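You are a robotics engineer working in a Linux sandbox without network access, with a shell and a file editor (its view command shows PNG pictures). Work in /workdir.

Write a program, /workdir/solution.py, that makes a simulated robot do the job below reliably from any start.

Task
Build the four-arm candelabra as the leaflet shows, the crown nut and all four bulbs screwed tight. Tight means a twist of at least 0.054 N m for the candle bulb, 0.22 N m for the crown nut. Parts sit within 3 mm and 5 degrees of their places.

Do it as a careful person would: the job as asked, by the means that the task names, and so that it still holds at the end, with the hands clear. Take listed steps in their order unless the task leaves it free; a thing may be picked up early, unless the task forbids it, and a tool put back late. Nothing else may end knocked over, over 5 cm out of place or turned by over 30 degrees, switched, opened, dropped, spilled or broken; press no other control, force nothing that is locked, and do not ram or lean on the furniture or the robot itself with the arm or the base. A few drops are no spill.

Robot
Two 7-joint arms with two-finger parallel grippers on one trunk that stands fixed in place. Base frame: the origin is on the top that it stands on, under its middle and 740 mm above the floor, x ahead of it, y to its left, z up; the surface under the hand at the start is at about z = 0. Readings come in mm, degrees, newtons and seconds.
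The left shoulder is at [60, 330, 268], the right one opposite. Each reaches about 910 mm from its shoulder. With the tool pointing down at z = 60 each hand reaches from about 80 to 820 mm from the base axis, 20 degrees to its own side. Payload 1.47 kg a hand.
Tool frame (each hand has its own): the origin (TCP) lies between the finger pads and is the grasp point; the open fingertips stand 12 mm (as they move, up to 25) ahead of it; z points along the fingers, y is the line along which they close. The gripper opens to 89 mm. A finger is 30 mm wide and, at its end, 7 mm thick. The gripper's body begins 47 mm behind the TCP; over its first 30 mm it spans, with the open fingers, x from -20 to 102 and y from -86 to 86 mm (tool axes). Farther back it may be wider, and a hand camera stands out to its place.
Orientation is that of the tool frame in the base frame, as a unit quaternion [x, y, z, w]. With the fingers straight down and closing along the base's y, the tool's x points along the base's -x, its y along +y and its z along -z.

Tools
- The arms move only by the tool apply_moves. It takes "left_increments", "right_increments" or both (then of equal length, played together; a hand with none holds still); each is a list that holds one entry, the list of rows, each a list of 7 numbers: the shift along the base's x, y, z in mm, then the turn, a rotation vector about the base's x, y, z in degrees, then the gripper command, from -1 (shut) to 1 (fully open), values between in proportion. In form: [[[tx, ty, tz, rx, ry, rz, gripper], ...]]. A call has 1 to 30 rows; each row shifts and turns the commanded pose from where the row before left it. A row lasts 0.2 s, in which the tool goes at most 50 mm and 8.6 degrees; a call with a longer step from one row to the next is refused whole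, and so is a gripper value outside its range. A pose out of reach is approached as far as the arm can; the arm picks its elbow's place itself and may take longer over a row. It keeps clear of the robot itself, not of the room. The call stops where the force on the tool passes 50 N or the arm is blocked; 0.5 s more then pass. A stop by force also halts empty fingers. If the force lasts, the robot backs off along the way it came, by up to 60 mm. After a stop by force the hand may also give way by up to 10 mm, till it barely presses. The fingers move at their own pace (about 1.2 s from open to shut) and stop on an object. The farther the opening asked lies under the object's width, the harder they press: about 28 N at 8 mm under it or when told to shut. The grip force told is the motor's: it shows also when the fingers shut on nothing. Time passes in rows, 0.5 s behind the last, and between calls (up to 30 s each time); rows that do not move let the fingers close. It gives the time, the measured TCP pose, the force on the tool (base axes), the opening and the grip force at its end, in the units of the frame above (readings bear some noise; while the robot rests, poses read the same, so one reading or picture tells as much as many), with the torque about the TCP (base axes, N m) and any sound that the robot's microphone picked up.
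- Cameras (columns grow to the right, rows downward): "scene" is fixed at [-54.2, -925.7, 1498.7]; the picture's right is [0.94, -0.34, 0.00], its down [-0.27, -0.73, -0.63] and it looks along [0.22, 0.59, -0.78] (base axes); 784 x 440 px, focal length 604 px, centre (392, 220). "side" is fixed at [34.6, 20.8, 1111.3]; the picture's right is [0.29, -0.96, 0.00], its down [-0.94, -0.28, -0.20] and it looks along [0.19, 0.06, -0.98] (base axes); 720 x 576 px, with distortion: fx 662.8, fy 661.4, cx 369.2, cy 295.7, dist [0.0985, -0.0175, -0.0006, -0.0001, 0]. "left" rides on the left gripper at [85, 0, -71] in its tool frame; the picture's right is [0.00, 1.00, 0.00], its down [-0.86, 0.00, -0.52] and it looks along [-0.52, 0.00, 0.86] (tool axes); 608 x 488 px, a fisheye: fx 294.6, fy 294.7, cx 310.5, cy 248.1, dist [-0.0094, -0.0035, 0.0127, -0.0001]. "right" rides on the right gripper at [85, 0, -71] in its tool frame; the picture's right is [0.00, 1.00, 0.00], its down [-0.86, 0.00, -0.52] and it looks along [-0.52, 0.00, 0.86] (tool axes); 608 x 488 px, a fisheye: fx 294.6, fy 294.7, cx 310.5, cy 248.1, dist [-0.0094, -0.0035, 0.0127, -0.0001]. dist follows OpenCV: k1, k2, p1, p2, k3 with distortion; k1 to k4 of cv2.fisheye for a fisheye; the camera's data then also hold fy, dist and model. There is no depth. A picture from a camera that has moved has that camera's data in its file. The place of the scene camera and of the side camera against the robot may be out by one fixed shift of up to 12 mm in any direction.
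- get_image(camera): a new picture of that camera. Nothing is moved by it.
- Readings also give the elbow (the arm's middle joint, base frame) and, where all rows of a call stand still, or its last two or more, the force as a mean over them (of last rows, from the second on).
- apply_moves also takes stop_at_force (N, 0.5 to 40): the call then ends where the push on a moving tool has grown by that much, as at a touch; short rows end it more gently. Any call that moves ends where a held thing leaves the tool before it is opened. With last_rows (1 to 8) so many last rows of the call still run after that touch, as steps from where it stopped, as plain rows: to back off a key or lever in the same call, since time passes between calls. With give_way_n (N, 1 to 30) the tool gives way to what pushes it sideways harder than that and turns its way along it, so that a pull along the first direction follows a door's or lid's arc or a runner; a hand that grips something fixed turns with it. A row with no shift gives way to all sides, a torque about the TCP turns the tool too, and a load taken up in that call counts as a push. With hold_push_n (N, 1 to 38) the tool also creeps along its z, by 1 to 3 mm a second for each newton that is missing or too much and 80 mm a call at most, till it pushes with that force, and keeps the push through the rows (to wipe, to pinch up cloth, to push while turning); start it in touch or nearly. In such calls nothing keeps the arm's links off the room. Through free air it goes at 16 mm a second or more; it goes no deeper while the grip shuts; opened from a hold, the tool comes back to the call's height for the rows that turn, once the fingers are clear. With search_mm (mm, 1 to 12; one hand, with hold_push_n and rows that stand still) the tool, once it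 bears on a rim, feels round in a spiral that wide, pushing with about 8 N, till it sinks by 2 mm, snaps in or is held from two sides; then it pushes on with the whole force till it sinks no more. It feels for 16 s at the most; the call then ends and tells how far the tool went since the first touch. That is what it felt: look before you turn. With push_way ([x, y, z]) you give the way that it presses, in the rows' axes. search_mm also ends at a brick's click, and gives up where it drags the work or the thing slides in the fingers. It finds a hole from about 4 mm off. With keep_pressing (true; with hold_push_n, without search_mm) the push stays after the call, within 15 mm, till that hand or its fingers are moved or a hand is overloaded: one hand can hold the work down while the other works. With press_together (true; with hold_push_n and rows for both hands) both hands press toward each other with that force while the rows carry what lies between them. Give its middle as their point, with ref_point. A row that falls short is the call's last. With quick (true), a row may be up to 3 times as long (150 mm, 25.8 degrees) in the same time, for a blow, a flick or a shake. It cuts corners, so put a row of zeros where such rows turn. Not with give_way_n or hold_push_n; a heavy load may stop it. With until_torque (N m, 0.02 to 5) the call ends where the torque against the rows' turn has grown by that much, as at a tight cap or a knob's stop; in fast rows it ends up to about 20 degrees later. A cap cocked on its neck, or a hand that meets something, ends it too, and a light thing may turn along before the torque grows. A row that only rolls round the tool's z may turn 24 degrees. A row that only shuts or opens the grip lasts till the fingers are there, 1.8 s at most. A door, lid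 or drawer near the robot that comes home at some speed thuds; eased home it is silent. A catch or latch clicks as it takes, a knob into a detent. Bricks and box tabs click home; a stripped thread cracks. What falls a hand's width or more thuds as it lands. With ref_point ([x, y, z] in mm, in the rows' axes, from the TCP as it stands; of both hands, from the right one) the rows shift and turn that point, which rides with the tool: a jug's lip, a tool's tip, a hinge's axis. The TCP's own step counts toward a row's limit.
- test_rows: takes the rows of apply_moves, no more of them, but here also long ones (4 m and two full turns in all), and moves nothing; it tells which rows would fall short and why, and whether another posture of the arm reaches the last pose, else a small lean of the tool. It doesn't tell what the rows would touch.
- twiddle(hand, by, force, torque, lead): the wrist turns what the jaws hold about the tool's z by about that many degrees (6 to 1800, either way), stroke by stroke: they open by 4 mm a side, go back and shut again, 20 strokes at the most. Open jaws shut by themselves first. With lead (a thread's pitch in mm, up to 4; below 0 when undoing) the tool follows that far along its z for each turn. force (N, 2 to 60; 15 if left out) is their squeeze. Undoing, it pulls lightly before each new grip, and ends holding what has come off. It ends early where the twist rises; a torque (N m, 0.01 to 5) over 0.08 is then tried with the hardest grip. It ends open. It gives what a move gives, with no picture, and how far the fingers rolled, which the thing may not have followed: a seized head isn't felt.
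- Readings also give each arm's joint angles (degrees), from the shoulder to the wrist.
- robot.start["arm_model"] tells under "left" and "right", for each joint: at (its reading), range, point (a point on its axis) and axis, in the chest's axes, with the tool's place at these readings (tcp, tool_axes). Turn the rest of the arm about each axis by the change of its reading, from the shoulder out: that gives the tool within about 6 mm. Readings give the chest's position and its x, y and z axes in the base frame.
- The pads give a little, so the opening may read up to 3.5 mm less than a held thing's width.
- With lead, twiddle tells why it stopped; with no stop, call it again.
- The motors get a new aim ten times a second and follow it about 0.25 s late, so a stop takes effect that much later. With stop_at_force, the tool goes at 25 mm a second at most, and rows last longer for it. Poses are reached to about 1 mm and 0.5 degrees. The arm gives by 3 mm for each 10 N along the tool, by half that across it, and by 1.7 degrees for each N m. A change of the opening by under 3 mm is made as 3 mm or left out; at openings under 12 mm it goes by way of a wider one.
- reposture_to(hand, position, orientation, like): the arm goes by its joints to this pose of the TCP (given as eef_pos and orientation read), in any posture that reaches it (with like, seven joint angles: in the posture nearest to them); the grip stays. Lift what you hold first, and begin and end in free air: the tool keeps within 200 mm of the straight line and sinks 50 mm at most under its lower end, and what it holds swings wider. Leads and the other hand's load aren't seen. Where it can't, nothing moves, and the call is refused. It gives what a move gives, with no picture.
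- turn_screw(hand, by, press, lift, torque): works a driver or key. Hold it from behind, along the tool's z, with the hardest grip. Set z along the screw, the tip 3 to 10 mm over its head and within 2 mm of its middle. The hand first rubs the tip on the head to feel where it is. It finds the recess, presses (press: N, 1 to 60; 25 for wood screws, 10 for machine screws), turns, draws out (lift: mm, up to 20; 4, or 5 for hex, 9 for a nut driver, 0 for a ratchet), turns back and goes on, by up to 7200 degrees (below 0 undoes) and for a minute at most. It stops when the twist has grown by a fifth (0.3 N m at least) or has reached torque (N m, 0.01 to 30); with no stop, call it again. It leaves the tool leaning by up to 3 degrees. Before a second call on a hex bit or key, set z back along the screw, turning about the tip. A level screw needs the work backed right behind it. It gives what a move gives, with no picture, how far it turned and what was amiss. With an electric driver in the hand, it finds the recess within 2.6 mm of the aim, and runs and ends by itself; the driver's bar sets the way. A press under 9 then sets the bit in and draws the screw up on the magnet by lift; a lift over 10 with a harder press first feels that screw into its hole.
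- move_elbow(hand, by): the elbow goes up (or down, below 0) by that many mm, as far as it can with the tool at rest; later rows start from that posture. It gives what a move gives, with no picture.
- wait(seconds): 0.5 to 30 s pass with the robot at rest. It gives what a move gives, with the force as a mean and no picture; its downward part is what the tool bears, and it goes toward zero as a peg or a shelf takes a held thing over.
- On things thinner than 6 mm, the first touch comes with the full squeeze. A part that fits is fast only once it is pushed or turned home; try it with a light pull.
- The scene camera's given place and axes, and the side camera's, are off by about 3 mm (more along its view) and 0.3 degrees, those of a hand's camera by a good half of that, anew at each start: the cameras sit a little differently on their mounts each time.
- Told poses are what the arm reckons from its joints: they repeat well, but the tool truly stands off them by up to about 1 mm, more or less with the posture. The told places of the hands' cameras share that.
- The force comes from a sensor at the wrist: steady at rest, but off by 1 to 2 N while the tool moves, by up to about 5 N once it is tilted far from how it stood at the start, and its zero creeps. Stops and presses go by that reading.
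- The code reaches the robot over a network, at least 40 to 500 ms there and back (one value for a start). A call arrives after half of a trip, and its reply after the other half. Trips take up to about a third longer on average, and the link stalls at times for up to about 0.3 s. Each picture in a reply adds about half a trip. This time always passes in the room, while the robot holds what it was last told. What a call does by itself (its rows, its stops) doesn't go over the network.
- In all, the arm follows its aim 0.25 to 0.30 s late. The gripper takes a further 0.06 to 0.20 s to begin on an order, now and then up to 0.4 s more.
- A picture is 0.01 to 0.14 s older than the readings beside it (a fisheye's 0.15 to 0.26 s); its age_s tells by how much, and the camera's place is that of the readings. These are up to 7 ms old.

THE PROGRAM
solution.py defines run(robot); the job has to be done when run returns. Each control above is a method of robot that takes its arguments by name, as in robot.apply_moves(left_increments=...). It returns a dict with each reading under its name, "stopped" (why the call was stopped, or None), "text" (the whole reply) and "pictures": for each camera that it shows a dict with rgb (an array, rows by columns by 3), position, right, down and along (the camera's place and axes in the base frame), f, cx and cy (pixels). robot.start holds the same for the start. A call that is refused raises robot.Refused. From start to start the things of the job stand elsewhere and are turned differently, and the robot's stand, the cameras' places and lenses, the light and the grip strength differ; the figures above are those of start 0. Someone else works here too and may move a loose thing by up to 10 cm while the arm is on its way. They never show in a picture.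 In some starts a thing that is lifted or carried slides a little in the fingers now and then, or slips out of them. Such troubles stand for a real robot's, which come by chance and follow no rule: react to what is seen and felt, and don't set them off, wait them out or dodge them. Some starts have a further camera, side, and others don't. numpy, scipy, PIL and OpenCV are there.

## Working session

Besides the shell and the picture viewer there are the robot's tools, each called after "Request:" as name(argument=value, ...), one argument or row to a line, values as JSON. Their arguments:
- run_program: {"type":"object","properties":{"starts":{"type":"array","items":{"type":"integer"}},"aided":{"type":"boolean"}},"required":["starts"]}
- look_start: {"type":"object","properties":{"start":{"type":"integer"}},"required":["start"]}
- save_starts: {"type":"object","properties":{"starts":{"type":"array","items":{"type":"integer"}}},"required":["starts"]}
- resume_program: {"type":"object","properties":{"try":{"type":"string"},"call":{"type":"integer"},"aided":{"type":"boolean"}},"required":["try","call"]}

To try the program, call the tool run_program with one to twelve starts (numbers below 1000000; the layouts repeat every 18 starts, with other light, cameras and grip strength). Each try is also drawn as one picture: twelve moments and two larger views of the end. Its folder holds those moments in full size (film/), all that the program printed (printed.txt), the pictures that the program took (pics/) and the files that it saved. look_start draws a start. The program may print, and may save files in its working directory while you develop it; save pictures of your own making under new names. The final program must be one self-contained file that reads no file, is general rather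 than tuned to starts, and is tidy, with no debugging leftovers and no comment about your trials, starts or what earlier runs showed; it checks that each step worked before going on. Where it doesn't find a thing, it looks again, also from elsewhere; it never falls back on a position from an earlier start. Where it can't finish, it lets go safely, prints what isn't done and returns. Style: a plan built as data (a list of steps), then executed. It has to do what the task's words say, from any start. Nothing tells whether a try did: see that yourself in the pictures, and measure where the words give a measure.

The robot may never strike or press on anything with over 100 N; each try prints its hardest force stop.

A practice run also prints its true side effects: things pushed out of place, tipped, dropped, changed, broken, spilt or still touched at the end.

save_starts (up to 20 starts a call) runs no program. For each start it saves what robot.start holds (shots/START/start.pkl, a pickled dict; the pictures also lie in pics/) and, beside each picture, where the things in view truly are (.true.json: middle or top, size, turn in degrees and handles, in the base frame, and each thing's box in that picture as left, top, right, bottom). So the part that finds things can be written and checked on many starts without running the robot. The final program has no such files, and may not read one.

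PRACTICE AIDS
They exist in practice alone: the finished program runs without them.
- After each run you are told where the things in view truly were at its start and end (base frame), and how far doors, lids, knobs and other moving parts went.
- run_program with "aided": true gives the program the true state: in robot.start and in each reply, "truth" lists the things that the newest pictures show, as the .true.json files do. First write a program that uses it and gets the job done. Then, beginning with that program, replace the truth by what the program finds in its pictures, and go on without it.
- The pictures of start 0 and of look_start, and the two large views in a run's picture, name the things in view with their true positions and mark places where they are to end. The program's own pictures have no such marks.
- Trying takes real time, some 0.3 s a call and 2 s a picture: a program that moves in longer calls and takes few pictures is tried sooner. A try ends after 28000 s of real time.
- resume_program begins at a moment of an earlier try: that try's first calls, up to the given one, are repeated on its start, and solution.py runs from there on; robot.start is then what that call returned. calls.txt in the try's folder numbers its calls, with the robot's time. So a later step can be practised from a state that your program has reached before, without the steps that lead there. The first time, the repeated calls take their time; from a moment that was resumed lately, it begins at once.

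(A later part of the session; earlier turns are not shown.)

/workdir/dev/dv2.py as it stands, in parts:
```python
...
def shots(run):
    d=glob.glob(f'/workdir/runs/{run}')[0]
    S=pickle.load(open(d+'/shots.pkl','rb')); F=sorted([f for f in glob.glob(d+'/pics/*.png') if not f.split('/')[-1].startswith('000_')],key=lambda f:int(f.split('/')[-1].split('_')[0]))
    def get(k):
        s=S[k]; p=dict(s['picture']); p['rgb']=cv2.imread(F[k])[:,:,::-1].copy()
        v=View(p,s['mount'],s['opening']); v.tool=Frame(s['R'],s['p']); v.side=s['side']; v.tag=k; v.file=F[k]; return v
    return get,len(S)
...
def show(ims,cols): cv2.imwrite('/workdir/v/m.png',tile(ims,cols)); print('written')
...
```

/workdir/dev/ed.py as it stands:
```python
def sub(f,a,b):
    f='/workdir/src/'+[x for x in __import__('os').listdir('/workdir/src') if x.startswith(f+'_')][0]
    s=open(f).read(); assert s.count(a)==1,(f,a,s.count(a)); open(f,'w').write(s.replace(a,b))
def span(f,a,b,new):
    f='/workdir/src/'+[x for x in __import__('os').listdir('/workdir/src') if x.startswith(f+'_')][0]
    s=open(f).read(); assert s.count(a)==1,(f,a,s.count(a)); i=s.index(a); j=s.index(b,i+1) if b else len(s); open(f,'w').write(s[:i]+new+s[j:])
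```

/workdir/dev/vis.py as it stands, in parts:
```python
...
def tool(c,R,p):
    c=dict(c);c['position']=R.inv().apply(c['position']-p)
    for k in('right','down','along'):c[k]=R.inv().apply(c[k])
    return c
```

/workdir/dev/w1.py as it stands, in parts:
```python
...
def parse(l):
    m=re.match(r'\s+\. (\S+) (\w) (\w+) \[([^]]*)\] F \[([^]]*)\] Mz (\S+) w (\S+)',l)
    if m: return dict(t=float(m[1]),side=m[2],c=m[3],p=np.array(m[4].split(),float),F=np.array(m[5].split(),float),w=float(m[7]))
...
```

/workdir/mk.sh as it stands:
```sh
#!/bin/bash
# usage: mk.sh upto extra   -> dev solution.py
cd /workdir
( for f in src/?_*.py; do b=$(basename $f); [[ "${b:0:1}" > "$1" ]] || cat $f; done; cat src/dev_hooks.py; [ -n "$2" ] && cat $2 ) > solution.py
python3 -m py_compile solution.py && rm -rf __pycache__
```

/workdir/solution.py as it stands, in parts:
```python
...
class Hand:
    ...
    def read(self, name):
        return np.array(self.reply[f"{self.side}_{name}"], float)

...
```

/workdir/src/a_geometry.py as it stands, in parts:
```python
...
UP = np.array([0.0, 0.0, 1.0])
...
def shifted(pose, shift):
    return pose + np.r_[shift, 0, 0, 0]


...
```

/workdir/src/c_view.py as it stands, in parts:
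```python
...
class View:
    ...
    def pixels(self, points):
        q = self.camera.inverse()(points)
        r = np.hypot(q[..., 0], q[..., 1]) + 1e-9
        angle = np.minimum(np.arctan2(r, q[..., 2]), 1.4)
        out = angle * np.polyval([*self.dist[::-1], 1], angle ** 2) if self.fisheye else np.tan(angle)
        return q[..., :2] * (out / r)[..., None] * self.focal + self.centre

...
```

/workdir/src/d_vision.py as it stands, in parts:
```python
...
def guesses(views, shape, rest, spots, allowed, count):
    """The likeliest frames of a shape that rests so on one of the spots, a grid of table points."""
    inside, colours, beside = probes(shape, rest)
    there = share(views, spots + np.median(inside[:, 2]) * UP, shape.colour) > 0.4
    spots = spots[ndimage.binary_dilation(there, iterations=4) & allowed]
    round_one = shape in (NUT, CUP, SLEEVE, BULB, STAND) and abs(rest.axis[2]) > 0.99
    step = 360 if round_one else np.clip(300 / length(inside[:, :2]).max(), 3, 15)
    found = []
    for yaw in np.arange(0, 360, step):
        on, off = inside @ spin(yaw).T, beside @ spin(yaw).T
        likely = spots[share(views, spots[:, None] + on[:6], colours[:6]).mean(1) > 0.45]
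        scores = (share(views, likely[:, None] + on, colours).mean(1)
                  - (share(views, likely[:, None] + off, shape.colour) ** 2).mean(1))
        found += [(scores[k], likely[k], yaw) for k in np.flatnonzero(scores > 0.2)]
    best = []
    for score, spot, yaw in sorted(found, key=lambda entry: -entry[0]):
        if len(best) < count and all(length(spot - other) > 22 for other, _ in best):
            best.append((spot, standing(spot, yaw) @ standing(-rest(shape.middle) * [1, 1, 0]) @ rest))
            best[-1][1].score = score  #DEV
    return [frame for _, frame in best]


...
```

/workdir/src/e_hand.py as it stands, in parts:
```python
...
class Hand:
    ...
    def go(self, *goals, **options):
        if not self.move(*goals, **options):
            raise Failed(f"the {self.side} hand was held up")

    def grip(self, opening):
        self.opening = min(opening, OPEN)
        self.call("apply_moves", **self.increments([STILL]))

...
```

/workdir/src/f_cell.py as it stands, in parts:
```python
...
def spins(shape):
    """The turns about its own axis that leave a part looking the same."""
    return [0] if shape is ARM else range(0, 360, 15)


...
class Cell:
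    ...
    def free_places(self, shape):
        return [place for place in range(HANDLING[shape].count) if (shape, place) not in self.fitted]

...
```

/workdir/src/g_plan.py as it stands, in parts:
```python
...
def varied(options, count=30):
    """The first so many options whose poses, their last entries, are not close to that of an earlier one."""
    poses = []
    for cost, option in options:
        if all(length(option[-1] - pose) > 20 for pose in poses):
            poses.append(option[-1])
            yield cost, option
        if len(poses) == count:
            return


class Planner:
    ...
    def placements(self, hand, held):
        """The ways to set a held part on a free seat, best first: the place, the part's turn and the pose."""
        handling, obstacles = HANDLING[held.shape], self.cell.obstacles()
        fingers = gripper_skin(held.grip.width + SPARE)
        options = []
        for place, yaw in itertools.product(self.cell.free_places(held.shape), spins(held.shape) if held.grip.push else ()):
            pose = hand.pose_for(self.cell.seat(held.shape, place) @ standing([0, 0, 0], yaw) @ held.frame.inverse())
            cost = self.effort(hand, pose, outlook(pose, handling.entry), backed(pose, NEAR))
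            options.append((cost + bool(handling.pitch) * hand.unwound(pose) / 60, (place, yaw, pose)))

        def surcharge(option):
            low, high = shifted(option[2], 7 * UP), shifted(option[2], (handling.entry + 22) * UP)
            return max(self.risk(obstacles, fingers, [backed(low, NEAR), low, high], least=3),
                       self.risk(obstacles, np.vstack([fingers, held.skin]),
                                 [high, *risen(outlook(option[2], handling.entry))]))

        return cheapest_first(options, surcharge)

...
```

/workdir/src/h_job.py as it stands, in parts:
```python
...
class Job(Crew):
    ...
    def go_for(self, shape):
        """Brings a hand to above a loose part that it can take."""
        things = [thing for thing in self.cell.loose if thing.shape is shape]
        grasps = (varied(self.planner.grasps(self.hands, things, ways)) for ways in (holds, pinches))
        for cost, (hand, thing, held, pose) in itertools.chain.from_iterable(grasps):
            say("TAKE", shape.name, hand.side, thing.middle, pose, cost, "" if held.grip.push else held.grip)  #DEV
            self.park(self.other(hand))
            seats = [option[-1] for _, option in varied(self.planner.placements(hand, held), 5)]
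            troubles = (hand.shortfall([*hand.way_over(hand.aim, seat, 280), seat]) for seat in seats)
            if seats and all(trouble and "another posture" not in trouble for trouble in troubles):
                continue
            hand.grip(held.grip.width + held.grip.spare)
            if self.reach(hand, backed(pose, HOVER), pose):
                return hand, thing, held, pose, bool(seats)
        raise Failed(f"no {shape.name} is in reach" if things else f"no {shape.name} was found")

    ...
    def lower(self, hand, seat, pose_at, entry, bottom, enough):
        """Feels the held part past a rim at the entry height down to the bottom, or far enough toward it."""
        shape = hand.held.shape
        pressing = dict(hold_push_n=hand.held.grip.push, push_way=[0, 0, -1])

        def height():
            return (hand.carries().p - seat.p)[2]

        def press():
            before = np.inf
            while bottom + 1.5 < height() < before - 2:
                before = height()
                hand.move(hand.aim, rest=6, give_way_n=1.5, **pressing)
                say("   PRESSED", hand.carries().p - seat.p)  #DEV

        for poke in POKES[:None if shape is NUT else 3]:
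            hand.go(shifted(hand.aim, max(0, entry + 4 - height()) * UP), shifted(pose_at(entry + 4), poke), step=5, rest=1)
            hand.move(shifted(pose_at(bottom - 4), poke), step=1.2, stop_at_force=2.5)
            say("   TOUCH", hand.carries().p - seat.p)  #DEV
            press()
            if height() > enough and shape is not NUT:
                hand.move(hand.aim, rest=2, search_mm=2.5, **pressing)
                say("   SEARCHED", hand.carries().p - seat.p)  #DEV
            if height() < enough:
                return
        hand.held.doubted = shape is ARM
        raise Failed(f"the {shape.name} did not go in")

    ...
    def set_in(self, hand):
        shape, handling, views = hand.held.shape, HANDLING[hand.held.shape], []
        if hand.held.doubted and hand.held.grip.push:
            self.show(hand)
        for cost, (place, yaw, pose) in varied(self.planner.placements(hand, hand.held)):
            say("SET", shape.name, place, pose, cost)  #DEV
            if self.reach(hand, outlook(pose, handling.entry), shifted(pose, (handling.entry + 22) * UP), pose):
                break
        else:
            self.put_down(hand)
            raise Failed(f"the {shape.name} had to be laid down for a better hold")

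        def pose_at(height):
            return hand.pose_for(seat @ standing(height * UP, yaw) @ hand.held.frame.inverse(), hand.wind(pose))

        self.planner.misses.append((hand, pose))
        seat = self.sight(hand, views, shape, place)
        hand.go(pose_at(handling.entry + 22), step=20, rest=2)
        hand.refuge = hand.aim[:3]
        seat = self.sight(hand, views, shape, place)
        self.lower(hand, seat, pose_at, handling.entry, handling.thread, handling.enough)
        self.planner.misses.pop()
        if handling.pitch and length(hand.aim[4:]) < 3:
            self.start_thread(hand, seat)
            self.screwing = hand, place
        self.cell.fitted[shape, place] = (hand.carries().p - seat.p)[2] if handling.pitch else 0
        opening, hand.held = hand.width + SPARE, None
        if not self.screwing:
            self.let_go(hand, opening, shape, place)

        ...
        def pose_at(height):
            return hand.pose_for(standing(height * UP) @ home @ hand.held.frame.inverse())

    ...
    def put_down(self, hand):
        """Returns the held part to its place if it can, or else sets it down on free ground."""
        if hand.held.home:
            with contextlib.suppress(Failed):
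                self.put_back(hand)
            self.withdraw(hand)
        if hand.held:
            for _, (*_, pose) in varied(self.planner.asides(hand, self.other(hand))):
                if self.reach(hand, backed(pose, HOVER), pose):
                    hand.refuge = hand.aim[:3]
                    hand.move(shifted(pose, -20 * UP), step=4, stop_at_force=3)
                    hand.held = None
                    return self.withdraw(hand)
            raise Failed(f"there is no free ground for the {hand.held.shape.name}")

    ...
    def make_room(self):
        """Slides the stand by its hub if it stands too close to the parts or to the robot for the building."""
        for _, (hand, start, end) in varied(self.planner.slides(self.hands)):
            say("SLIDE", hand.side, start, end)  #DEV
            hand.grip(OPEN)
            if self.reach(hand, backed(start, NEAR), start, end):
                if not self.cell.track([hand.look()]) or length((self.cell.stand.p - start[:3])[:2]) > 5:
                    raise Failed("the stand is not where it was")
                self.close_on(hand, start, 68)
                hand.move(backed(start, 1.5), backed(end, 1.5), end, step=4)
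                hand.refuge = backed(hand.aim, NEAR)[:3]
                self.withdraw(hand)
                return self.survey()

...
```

```bash
cd /workdir; sed -n 1,40p dev/dv2.py | cut -c1-220; awk '/FAILED set on drip cup 3/{f=1} /STEP set on sleeve 1/{exit} f' runs/033_start7205/log.txt | grep -v "repos" | awk '/STEP set on drip cup 4 0/{f=1} /FAILED/{if(f)exit} f' | sed -e 's/ j \[[^]]*\]//' | cut -c1-170 | head -34
```

```text
import sys,glob,json,pickle,time
sys.path.insert(0,'/workdir/dev')
def load_src(upto='z'):
    return '\n'.join(open(f).read() for f in sorted(glob.glob('/workdir/src/?_*.py')) if f.split('/')[-1][0]<=upto)
def say(*a): print(*[round(float(x),2) if isinstance(x,float) else x for x in a])
def trace(*a): pass
def keep(*a): pass
import linecache
_s=load_src(); linecache.cache['SRC']=(len(_s),None,_s.splitlines(True),'SRC')
exec(compile(_s,'SRC','exec'))
np.set_printoptions(suppress=True,precision=2,linewidth=170)
from dv import loadpic,tile
MOUNT0={'right':np.array([-2.2,2.3,3.05,.2,-.24,.03]),'left':np.array([.15,.52,1.15,-.13,-.05,0])}
def pic0(run,n,opening=89.):
    f=glob.glob(f'/workdir/runs/{run:03d}_start0/pics/{n:03d}_[lr]*.png')[0]
    return View(loadpic(f),MOUNT0['left' if 'left' in f else 'right'],opening)
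def shots(run):
    d=glob.glob(f'/workdir/runs/{run}')[0]
    S=pickle.load(open(d+'/shots.pkl','rb')); F=sorted([f for f in glob.glob(d+'/pics/*.png') if not f.split('/')[-1].startswith('000_')],key=lambda f:int(f.split('/')[-1].split('_')[0]))
    def get(k):
        s=S[k]; p=dict(s['picture']); p['rgb']=cv2.imread(F[k])[:,:,::-1].copy()
        v=View(p,s['mount'],s['opening']); v.tool=Frame(s['R'],s['p']); v.side=s['side']; v.tag=k; v.file=F[k]; return v
    return get,len(S)
def rect(v,o,ex,ey,xr,yr,s=8,grid=10,gamma=1):
    X,Y=np.meshgrid(np.arange(xr[0],xr[1],1/s),np.arange(yr[1],yr[0],-1/s))
    uv=v.pixels(np.array(o,float)+X[...,None]*np.array(ex)+Y[...,None]*np.array(ey)).astype(np.float32)
    im=cv2.remap((255*(v.rgb[:,:,::-1]/255.)**gamma).astype(np.uint8),uv[...,0],uv[...,1],cv2.INTER_CUBIC)
    if grid:
        o2=im.copy()
        for x in range(int(np.ceil(xr[0]/grid))*grid,int(xr[1]),grid):
            px=int(round((x-xr[0])*s));cv2.line(o2,(px,0),(px,im.shape[0]),(0,255,0),1);cv2.putText(im,str(x),(px+2,12),0,.4,(255,255,255),1)
        for y in range(int(np.ceil(yr[0]/grid))*grid,int(yr[1]),grid):
            py=int(round((yr[1]-y)*s));cv2.line(o2,(0,py),(im.shape[1],py),(0,255,0),1);cv2.putText(im,str(y),(2,py-2),0,.4,(255,255,255),1)
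        im=cv2.addWeighted(im,.75,o2,.25,0)
    return im
def side(v,o,xr,yr,s=8,grid=10,gamma=1):
    d=np.array([o[0],o[1],0.])-v.camera.p;d[2]=0;d/=np.linalg.norm(d)
    return rect(v,[o[0],o[1],0],[d[1],-d[0],0],[0,0,1],xr,yr,s,grid,gamma)
def show(ims,cols): cv2.imwrite('/workdir/v/m.png',tile(ims,cols)); print('written')
PAL=np.array([[60,60,160],[0,200,255],[60,120,170],[200,200,0],[255,255,255],[30,30,30],[150,255,150],[90,90,90]],np.uint8)
STEP set on drip cup 4 0
TAKE drip cup left [321.6 414.2   7. ] [321.2 414.3  28.8 164.9  -0.   15. ] 34.0 
   . 1390.6 l apply [377.2  80.2 188.1 120.5  -0.3 -25.3] F [-0.8 -0.3  0.4] Mz -0.09 w 67.7  
   . 1392.0 l apply [376.9  80.3 208.4 120.4  -0.3 -25.2] F [-0.8 -0.2  0.8] Mz -0.09 w 67.7  
   . 1401.5 l apply [293.8 421.9 135.  164.8  -0.   15.1] F [-0.4 -0.6  0.8] Mz 0.01 w 67.7  
   # pic 112
   MEASURE 0.61 [321.6 413.7   0. ] [ 0.   0.  -0.2]
   . 1403.9 l apply [305.8 417.8  86.7 164.8  -0.   15.1] F [-0.4 -0.5  0.8] Mz 0.01 w 67.7  
   # pic 113
   MEASURE 0.38 [320.9 413.6   0. ] [ 0.   0.  -0.2]
   . 1408.1 l apply [320.3 413.7  28.7 164.8  -0.1  14.9] F [-0.7 -0.2  0.6] Mz 0.0 w 67.7 {'stop_at_force': 6} 
   . 1410.3 l apply [320.8 413.7  29.6 165.   -0.2  15.3] F [-1.6  1.   4.9] Mz 0.07 w 49.2  
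   . 1416.6 l apply [293.  421.4 142.9 164.9   0.3  15.1] F [-0.6 -0.4  0.5] Mz 0.01 w 49.2 {'stop_at_force': 12} 
   # pic 114
   GAUGE 114 drip cup 0.25 [ 0.6 -0.1 -0. ] [ 0.1 -0.   0. ]
   . 1419.7 r apply [ 274.6 -509.4  329.5 -330.     0.     0.1] F [ 0.2 -0.2  0.5] Mz -0.01 w 0.0  
   . 1421.8 l apply [326.2 434.2 270.2 164.9  -0.1  14.9] F [-0.5 -0.4  0.6] Mz 0.01 w 49.2  
   . 1431.6 l apply [299.7  30.2 269.6  -0.1 -45.    0.1] F [-0.4 -0.8  0.6] Mz 0.03 w 49.2  
   . 1444.3 r apply [ 300.  -109.7  329.4   -0.    15.2    0.1] F [ 0.1 -0.2  0.2] Mz 0.01 w 0.0  
   # pic 115
   # pic 116
   ASIDE 115 0.23 [ 2.9  0.  12.7] [  0.  -47.2  -0. ]
```

```bash
cd /workdir/dev; cat > /tmp/v.py <<'E'
from dv2 import *
get,n=shots('033_start7205')
ims=[]
for k,pt in ((112,(321,414,7)),(113,(321,414,7)),(114,None),(115,(300,15,255))):
    v=get(k); c=v.pixels(np.array(pt,float) if pt else v.tool(np.array([0,0,15.]))).astype(int)
    im=cv2.getRectSubPix(v.rgb[:,:,::-1].copy(),(180,180),(float(c[0]),float(c[1]))); ims.append(cv2.resize(im,None,fx=2,fy=2,interpolation=cv2.INTER_CUBIC))
show(ims,4)
E
PYTHONPATH=. python3 /tmp/v.py
```

```text
Traceback (most recent call last):
  File "/tmp/v.py", line 1, in <module>
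    from dv2 import *
  File "/workdir/dev/dv2.py", line 10, in <module>
    exec(compile(_s,'SRC','exec'))
    ~~~~^^^^^^^^^^^^^^^^^^^^^^^^^^
  File "SRC", line 13, in <module>
    import cv2
ModuleNotFoundError: No module named 'cv2'
```

```bash
cd /workdir/dev; echo "$PYTHONPATH"; cp /tmp/v.py w2.py; python3 w2.py
```

```text
written
```

View /workdir/v/m.png

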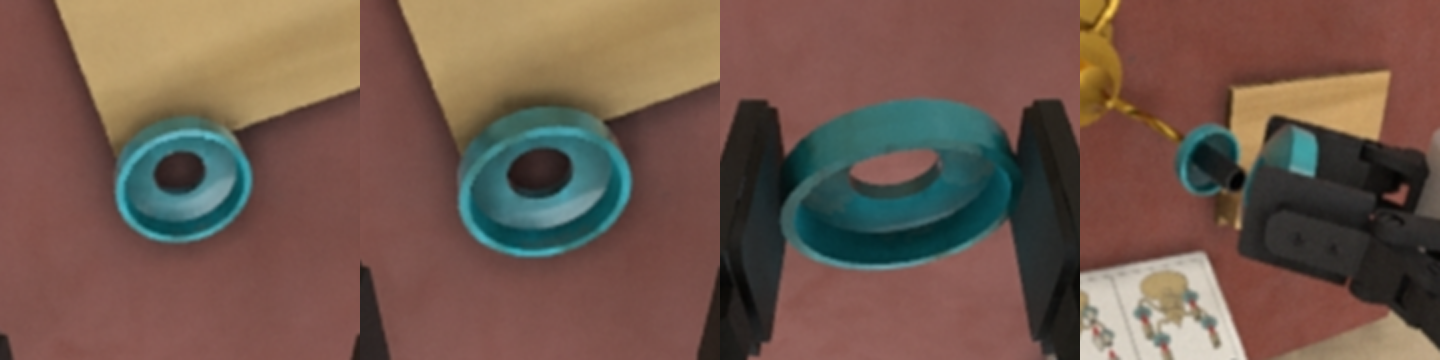

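```bash
cd /workdir; cat > mkfinal.sh <<'E'
#!/bin/bash
cd /workdir
cat src/?_*.py | grep -v "#DEV" > solution.py
python3 -m py_compile solution.py && rm -rf __pycache__
python3 - <<'P'
import ast,re,collections
s=open('/workdir/solution.py').read(); t=ast.parse(s)
for i,l in enumerate(s.split('\n'),1):
    if len(l)>120: print('long',i,len(l),l.strip()[:60])
words=collections.Counter(re.findall(r'\w+',s))
print('once:',[n.name for n in ast.walk(t) if isinstance(n,(ast.FunctionDef,ast.ClassDef)) and words[n.name]<2 and n.name[0]!='_'],
      [n.id for n in ast.walk(t) if isinstance(n,ast.Name) and isinstance(n.ctx,ast.Store) and words[n.id]<2])
for f in ast.walk(t):
    if isinstance(f,ast.FunctionDef):
        st={n.id for n in ast.walk(f) if isinstance(n,ast.Name) and isinstance(n.ctx,ast.Store)}|{a.arg for a in f.args.args}
        ld={n.id for n in ast.walk(f) if isinstance(n,ast.Name) and isinstance(n.ctx,ast.Load)}
        if st-ld-{'_','self'}: print('unused in',f.name,st-ld-{'_','self'})
print('dev words:',re.findall(r'\b(?:say|trace|keep)\(|\.tag\b|\.score\b|open\(',s), len(s.split('\n')),'lines')
P
E
chmod +x mkfinal.sh; ./mkfinal.sh; cat dev/hook_drop2.py
```

```text
long 1200 124 for place, yaw in itertools.product(self.cell.free_places(he
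long 1522 124 hand.go(shifted(hand.aim, max(0, entry + 4 - height()) * UP)
once: ['run'] []
unused in guesses {'score'}
unused in go_for {'cost'}
unused in set_in {'cost'}
dev words: [] 1751 lines
_run=run; _take=Job.take; _arrived=Hand.arrived; _carry=carry_out; RG=np.random.default_rng(1); FUSE=[None]; DROPS={}; NOW=[None]
def dump(job,name):
    c=job.cell
    pickle.dump(dict(things=[(t.shape.name,t.frame.R,t.frame.p) for t in [*c.furniture.values(),*c.loose]],stand=(c.stand.R,c.stand.p),fitted={(s.name,p):v for (s,p),v in c.fitted.items()},shots=len(SHOTS)),open(name,'wb'))
def take(job,shape):
    dump(job,'cell_%d.pkl'%len(SHOTS))
    FUSE[0]=DROPS.pop(NOW[0],None)
    return _take(job,shape)
def arrived(hand,goal,pressed=False):
    if hand.held and FUSE[0] is not None:
        FUSE[0]-=1
        if FUSE[0]<=0 or hand.refuge is not None and hand.aim[2]>120:
            FUSE[0]=None; say('DROPPED',hand.held.shape.name,hand.carries().p); hand.grip(hand.width+10); hand.grip(0)
    return _arrived(hand,goal,pressed)
def carry_out(job,step):
    NOW[0]=step.title; FUSE[0]=None
    if _carry(job,step): return True
    say('GAVE UP',step.title)
    if step.action is not Job.insert or step.arguments[0] is ARM: return False
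    shape=step.arguments[0]; c=job.cell
    with contextlib.suppress(Failed): job.recover(True)
    for t in [t for t in c.loose if t.shape is shape][-1:]: c.loose.remove(t); c.furniture[step.title]=t
    key=shape,c.free_places(shape)[0]; c.fitted[key]=0; job.tight.add(key); return True
Job.take=take; Hand.arrived=arrived; TRIES=6
def run(robot):
    global RG
    e=np.array(robot.start['right_eef_pos']); RG=np.random.default_rng(int(abs(e[0])*10)+SEED)
    for name,n in WANT.items():
        titles=[s.title for s in PLAN if s.action is Job.insert and name in s.title]
        for k in RG.permutation(len(titles))[:int(n+RG.uniform())]: DROPS[titles[k]]=int(RG.integers(1,8))
    print(DROPS); _run(robot)
```

```bash
cd /workdir/dev; python3 - <<'E'
from ed import *
sub('g','''    """The first so many options whose poses, their last entries, are not close to that of an earlier one."""
    poses = []
    for cost, option in options:''','''    """The first so many of the rated options whose poses, their last entries, are not close to an earlier one's."""
    poses = []
    for _, option in options:''')
sub('g','''            poses.append(option[-1])
            yield cost, option''','''            poses.append(option[-1])
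            yield option''')
sub('g','''        options = []
        for place, yaw in itertools.product(self.cell.free_places(held.shape), spins(held.shape) if held.grip.push else ()):
''','''        places, options = self.cell.free_places(held.shape) if held.grip.push else [], []
        for place, yaw in itertools.product(places, spins(held.shape)):
''')
sub('h','for cost, (hand, thing, held, pose) in itertools.chain','for hand, thing, held, pose in itertools.chain')
sub('h','thing.middle, pose, cost, "" if','thing.middle, pose, "" if')
sub('h','seats = [option[-1] for _, option in varied(','seats = [seat for *_, seat in varied(')
sub('h','for cost, (place, yaw, pose) in varied(','for place, yaw, pose in varied(')
sub('h','place, pose, cost)  #DEV','place, pose)  #DEV')
sub('h','for _, (*_, pose) in varied(','for *_, pose in varied(')
sub('h','for _, (hand, start, end) in varied(','for hand, start, end in varied(')
sub('h','''            hand.go(shifted(hand.aim, max(0, entry + 4 - height()) * UP), shifted(pose_at(entry + 4), poke), step=5, rest=1)
''','''            clear = shifted(hand.aim, max(0, entry + 4 - height()) * UP)
            hand.go(clear, shifted(pose_at(entry + 4), poke), step=5, rest=1)
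''')
sub('d','for score, spot, yaw in sorted(found','for _, spot, yaw in sorted(found')
sub('d','''            best[-1][1].score = score  #DEV
''','')
E
cd ..; grep -n "varied(" src/*.py | cut -c1-150; ./mkfinal.sh; (echo "SEED=0; WANT={'arm':1,'nut':.7,'cup':1,'sleeve':1.3,'bulb':1.5}"; cat dev/hook_drop2.py) > /tmp/x8.py; ./mk.sh z /tmp/x8.py
```

```text
src/g_plan.py:75:def varied(options, count=30):
src/h_job.py:160:        grasps = (varied(self.planner.grasps(self.hands, things, ways)) for ways in (holds, pinches))
src/h_job.py:164:            seats = [seat for *_, seat in varied(self.planner.placements(hand, held), 5)]
src/h_job.py:245:        for place, yaw, pose in varied(self.planner.placements(hand, hand.held)):
src/h_job.py:302:            for *_, pose in varied(self.planner.asides(hand, self.other(hand))):
src/h_job.py:374:        for hand, start, end in varied(self.planner.slides(self.hands)):
once: ['run'] []
dev words: [] 1752 lines
```

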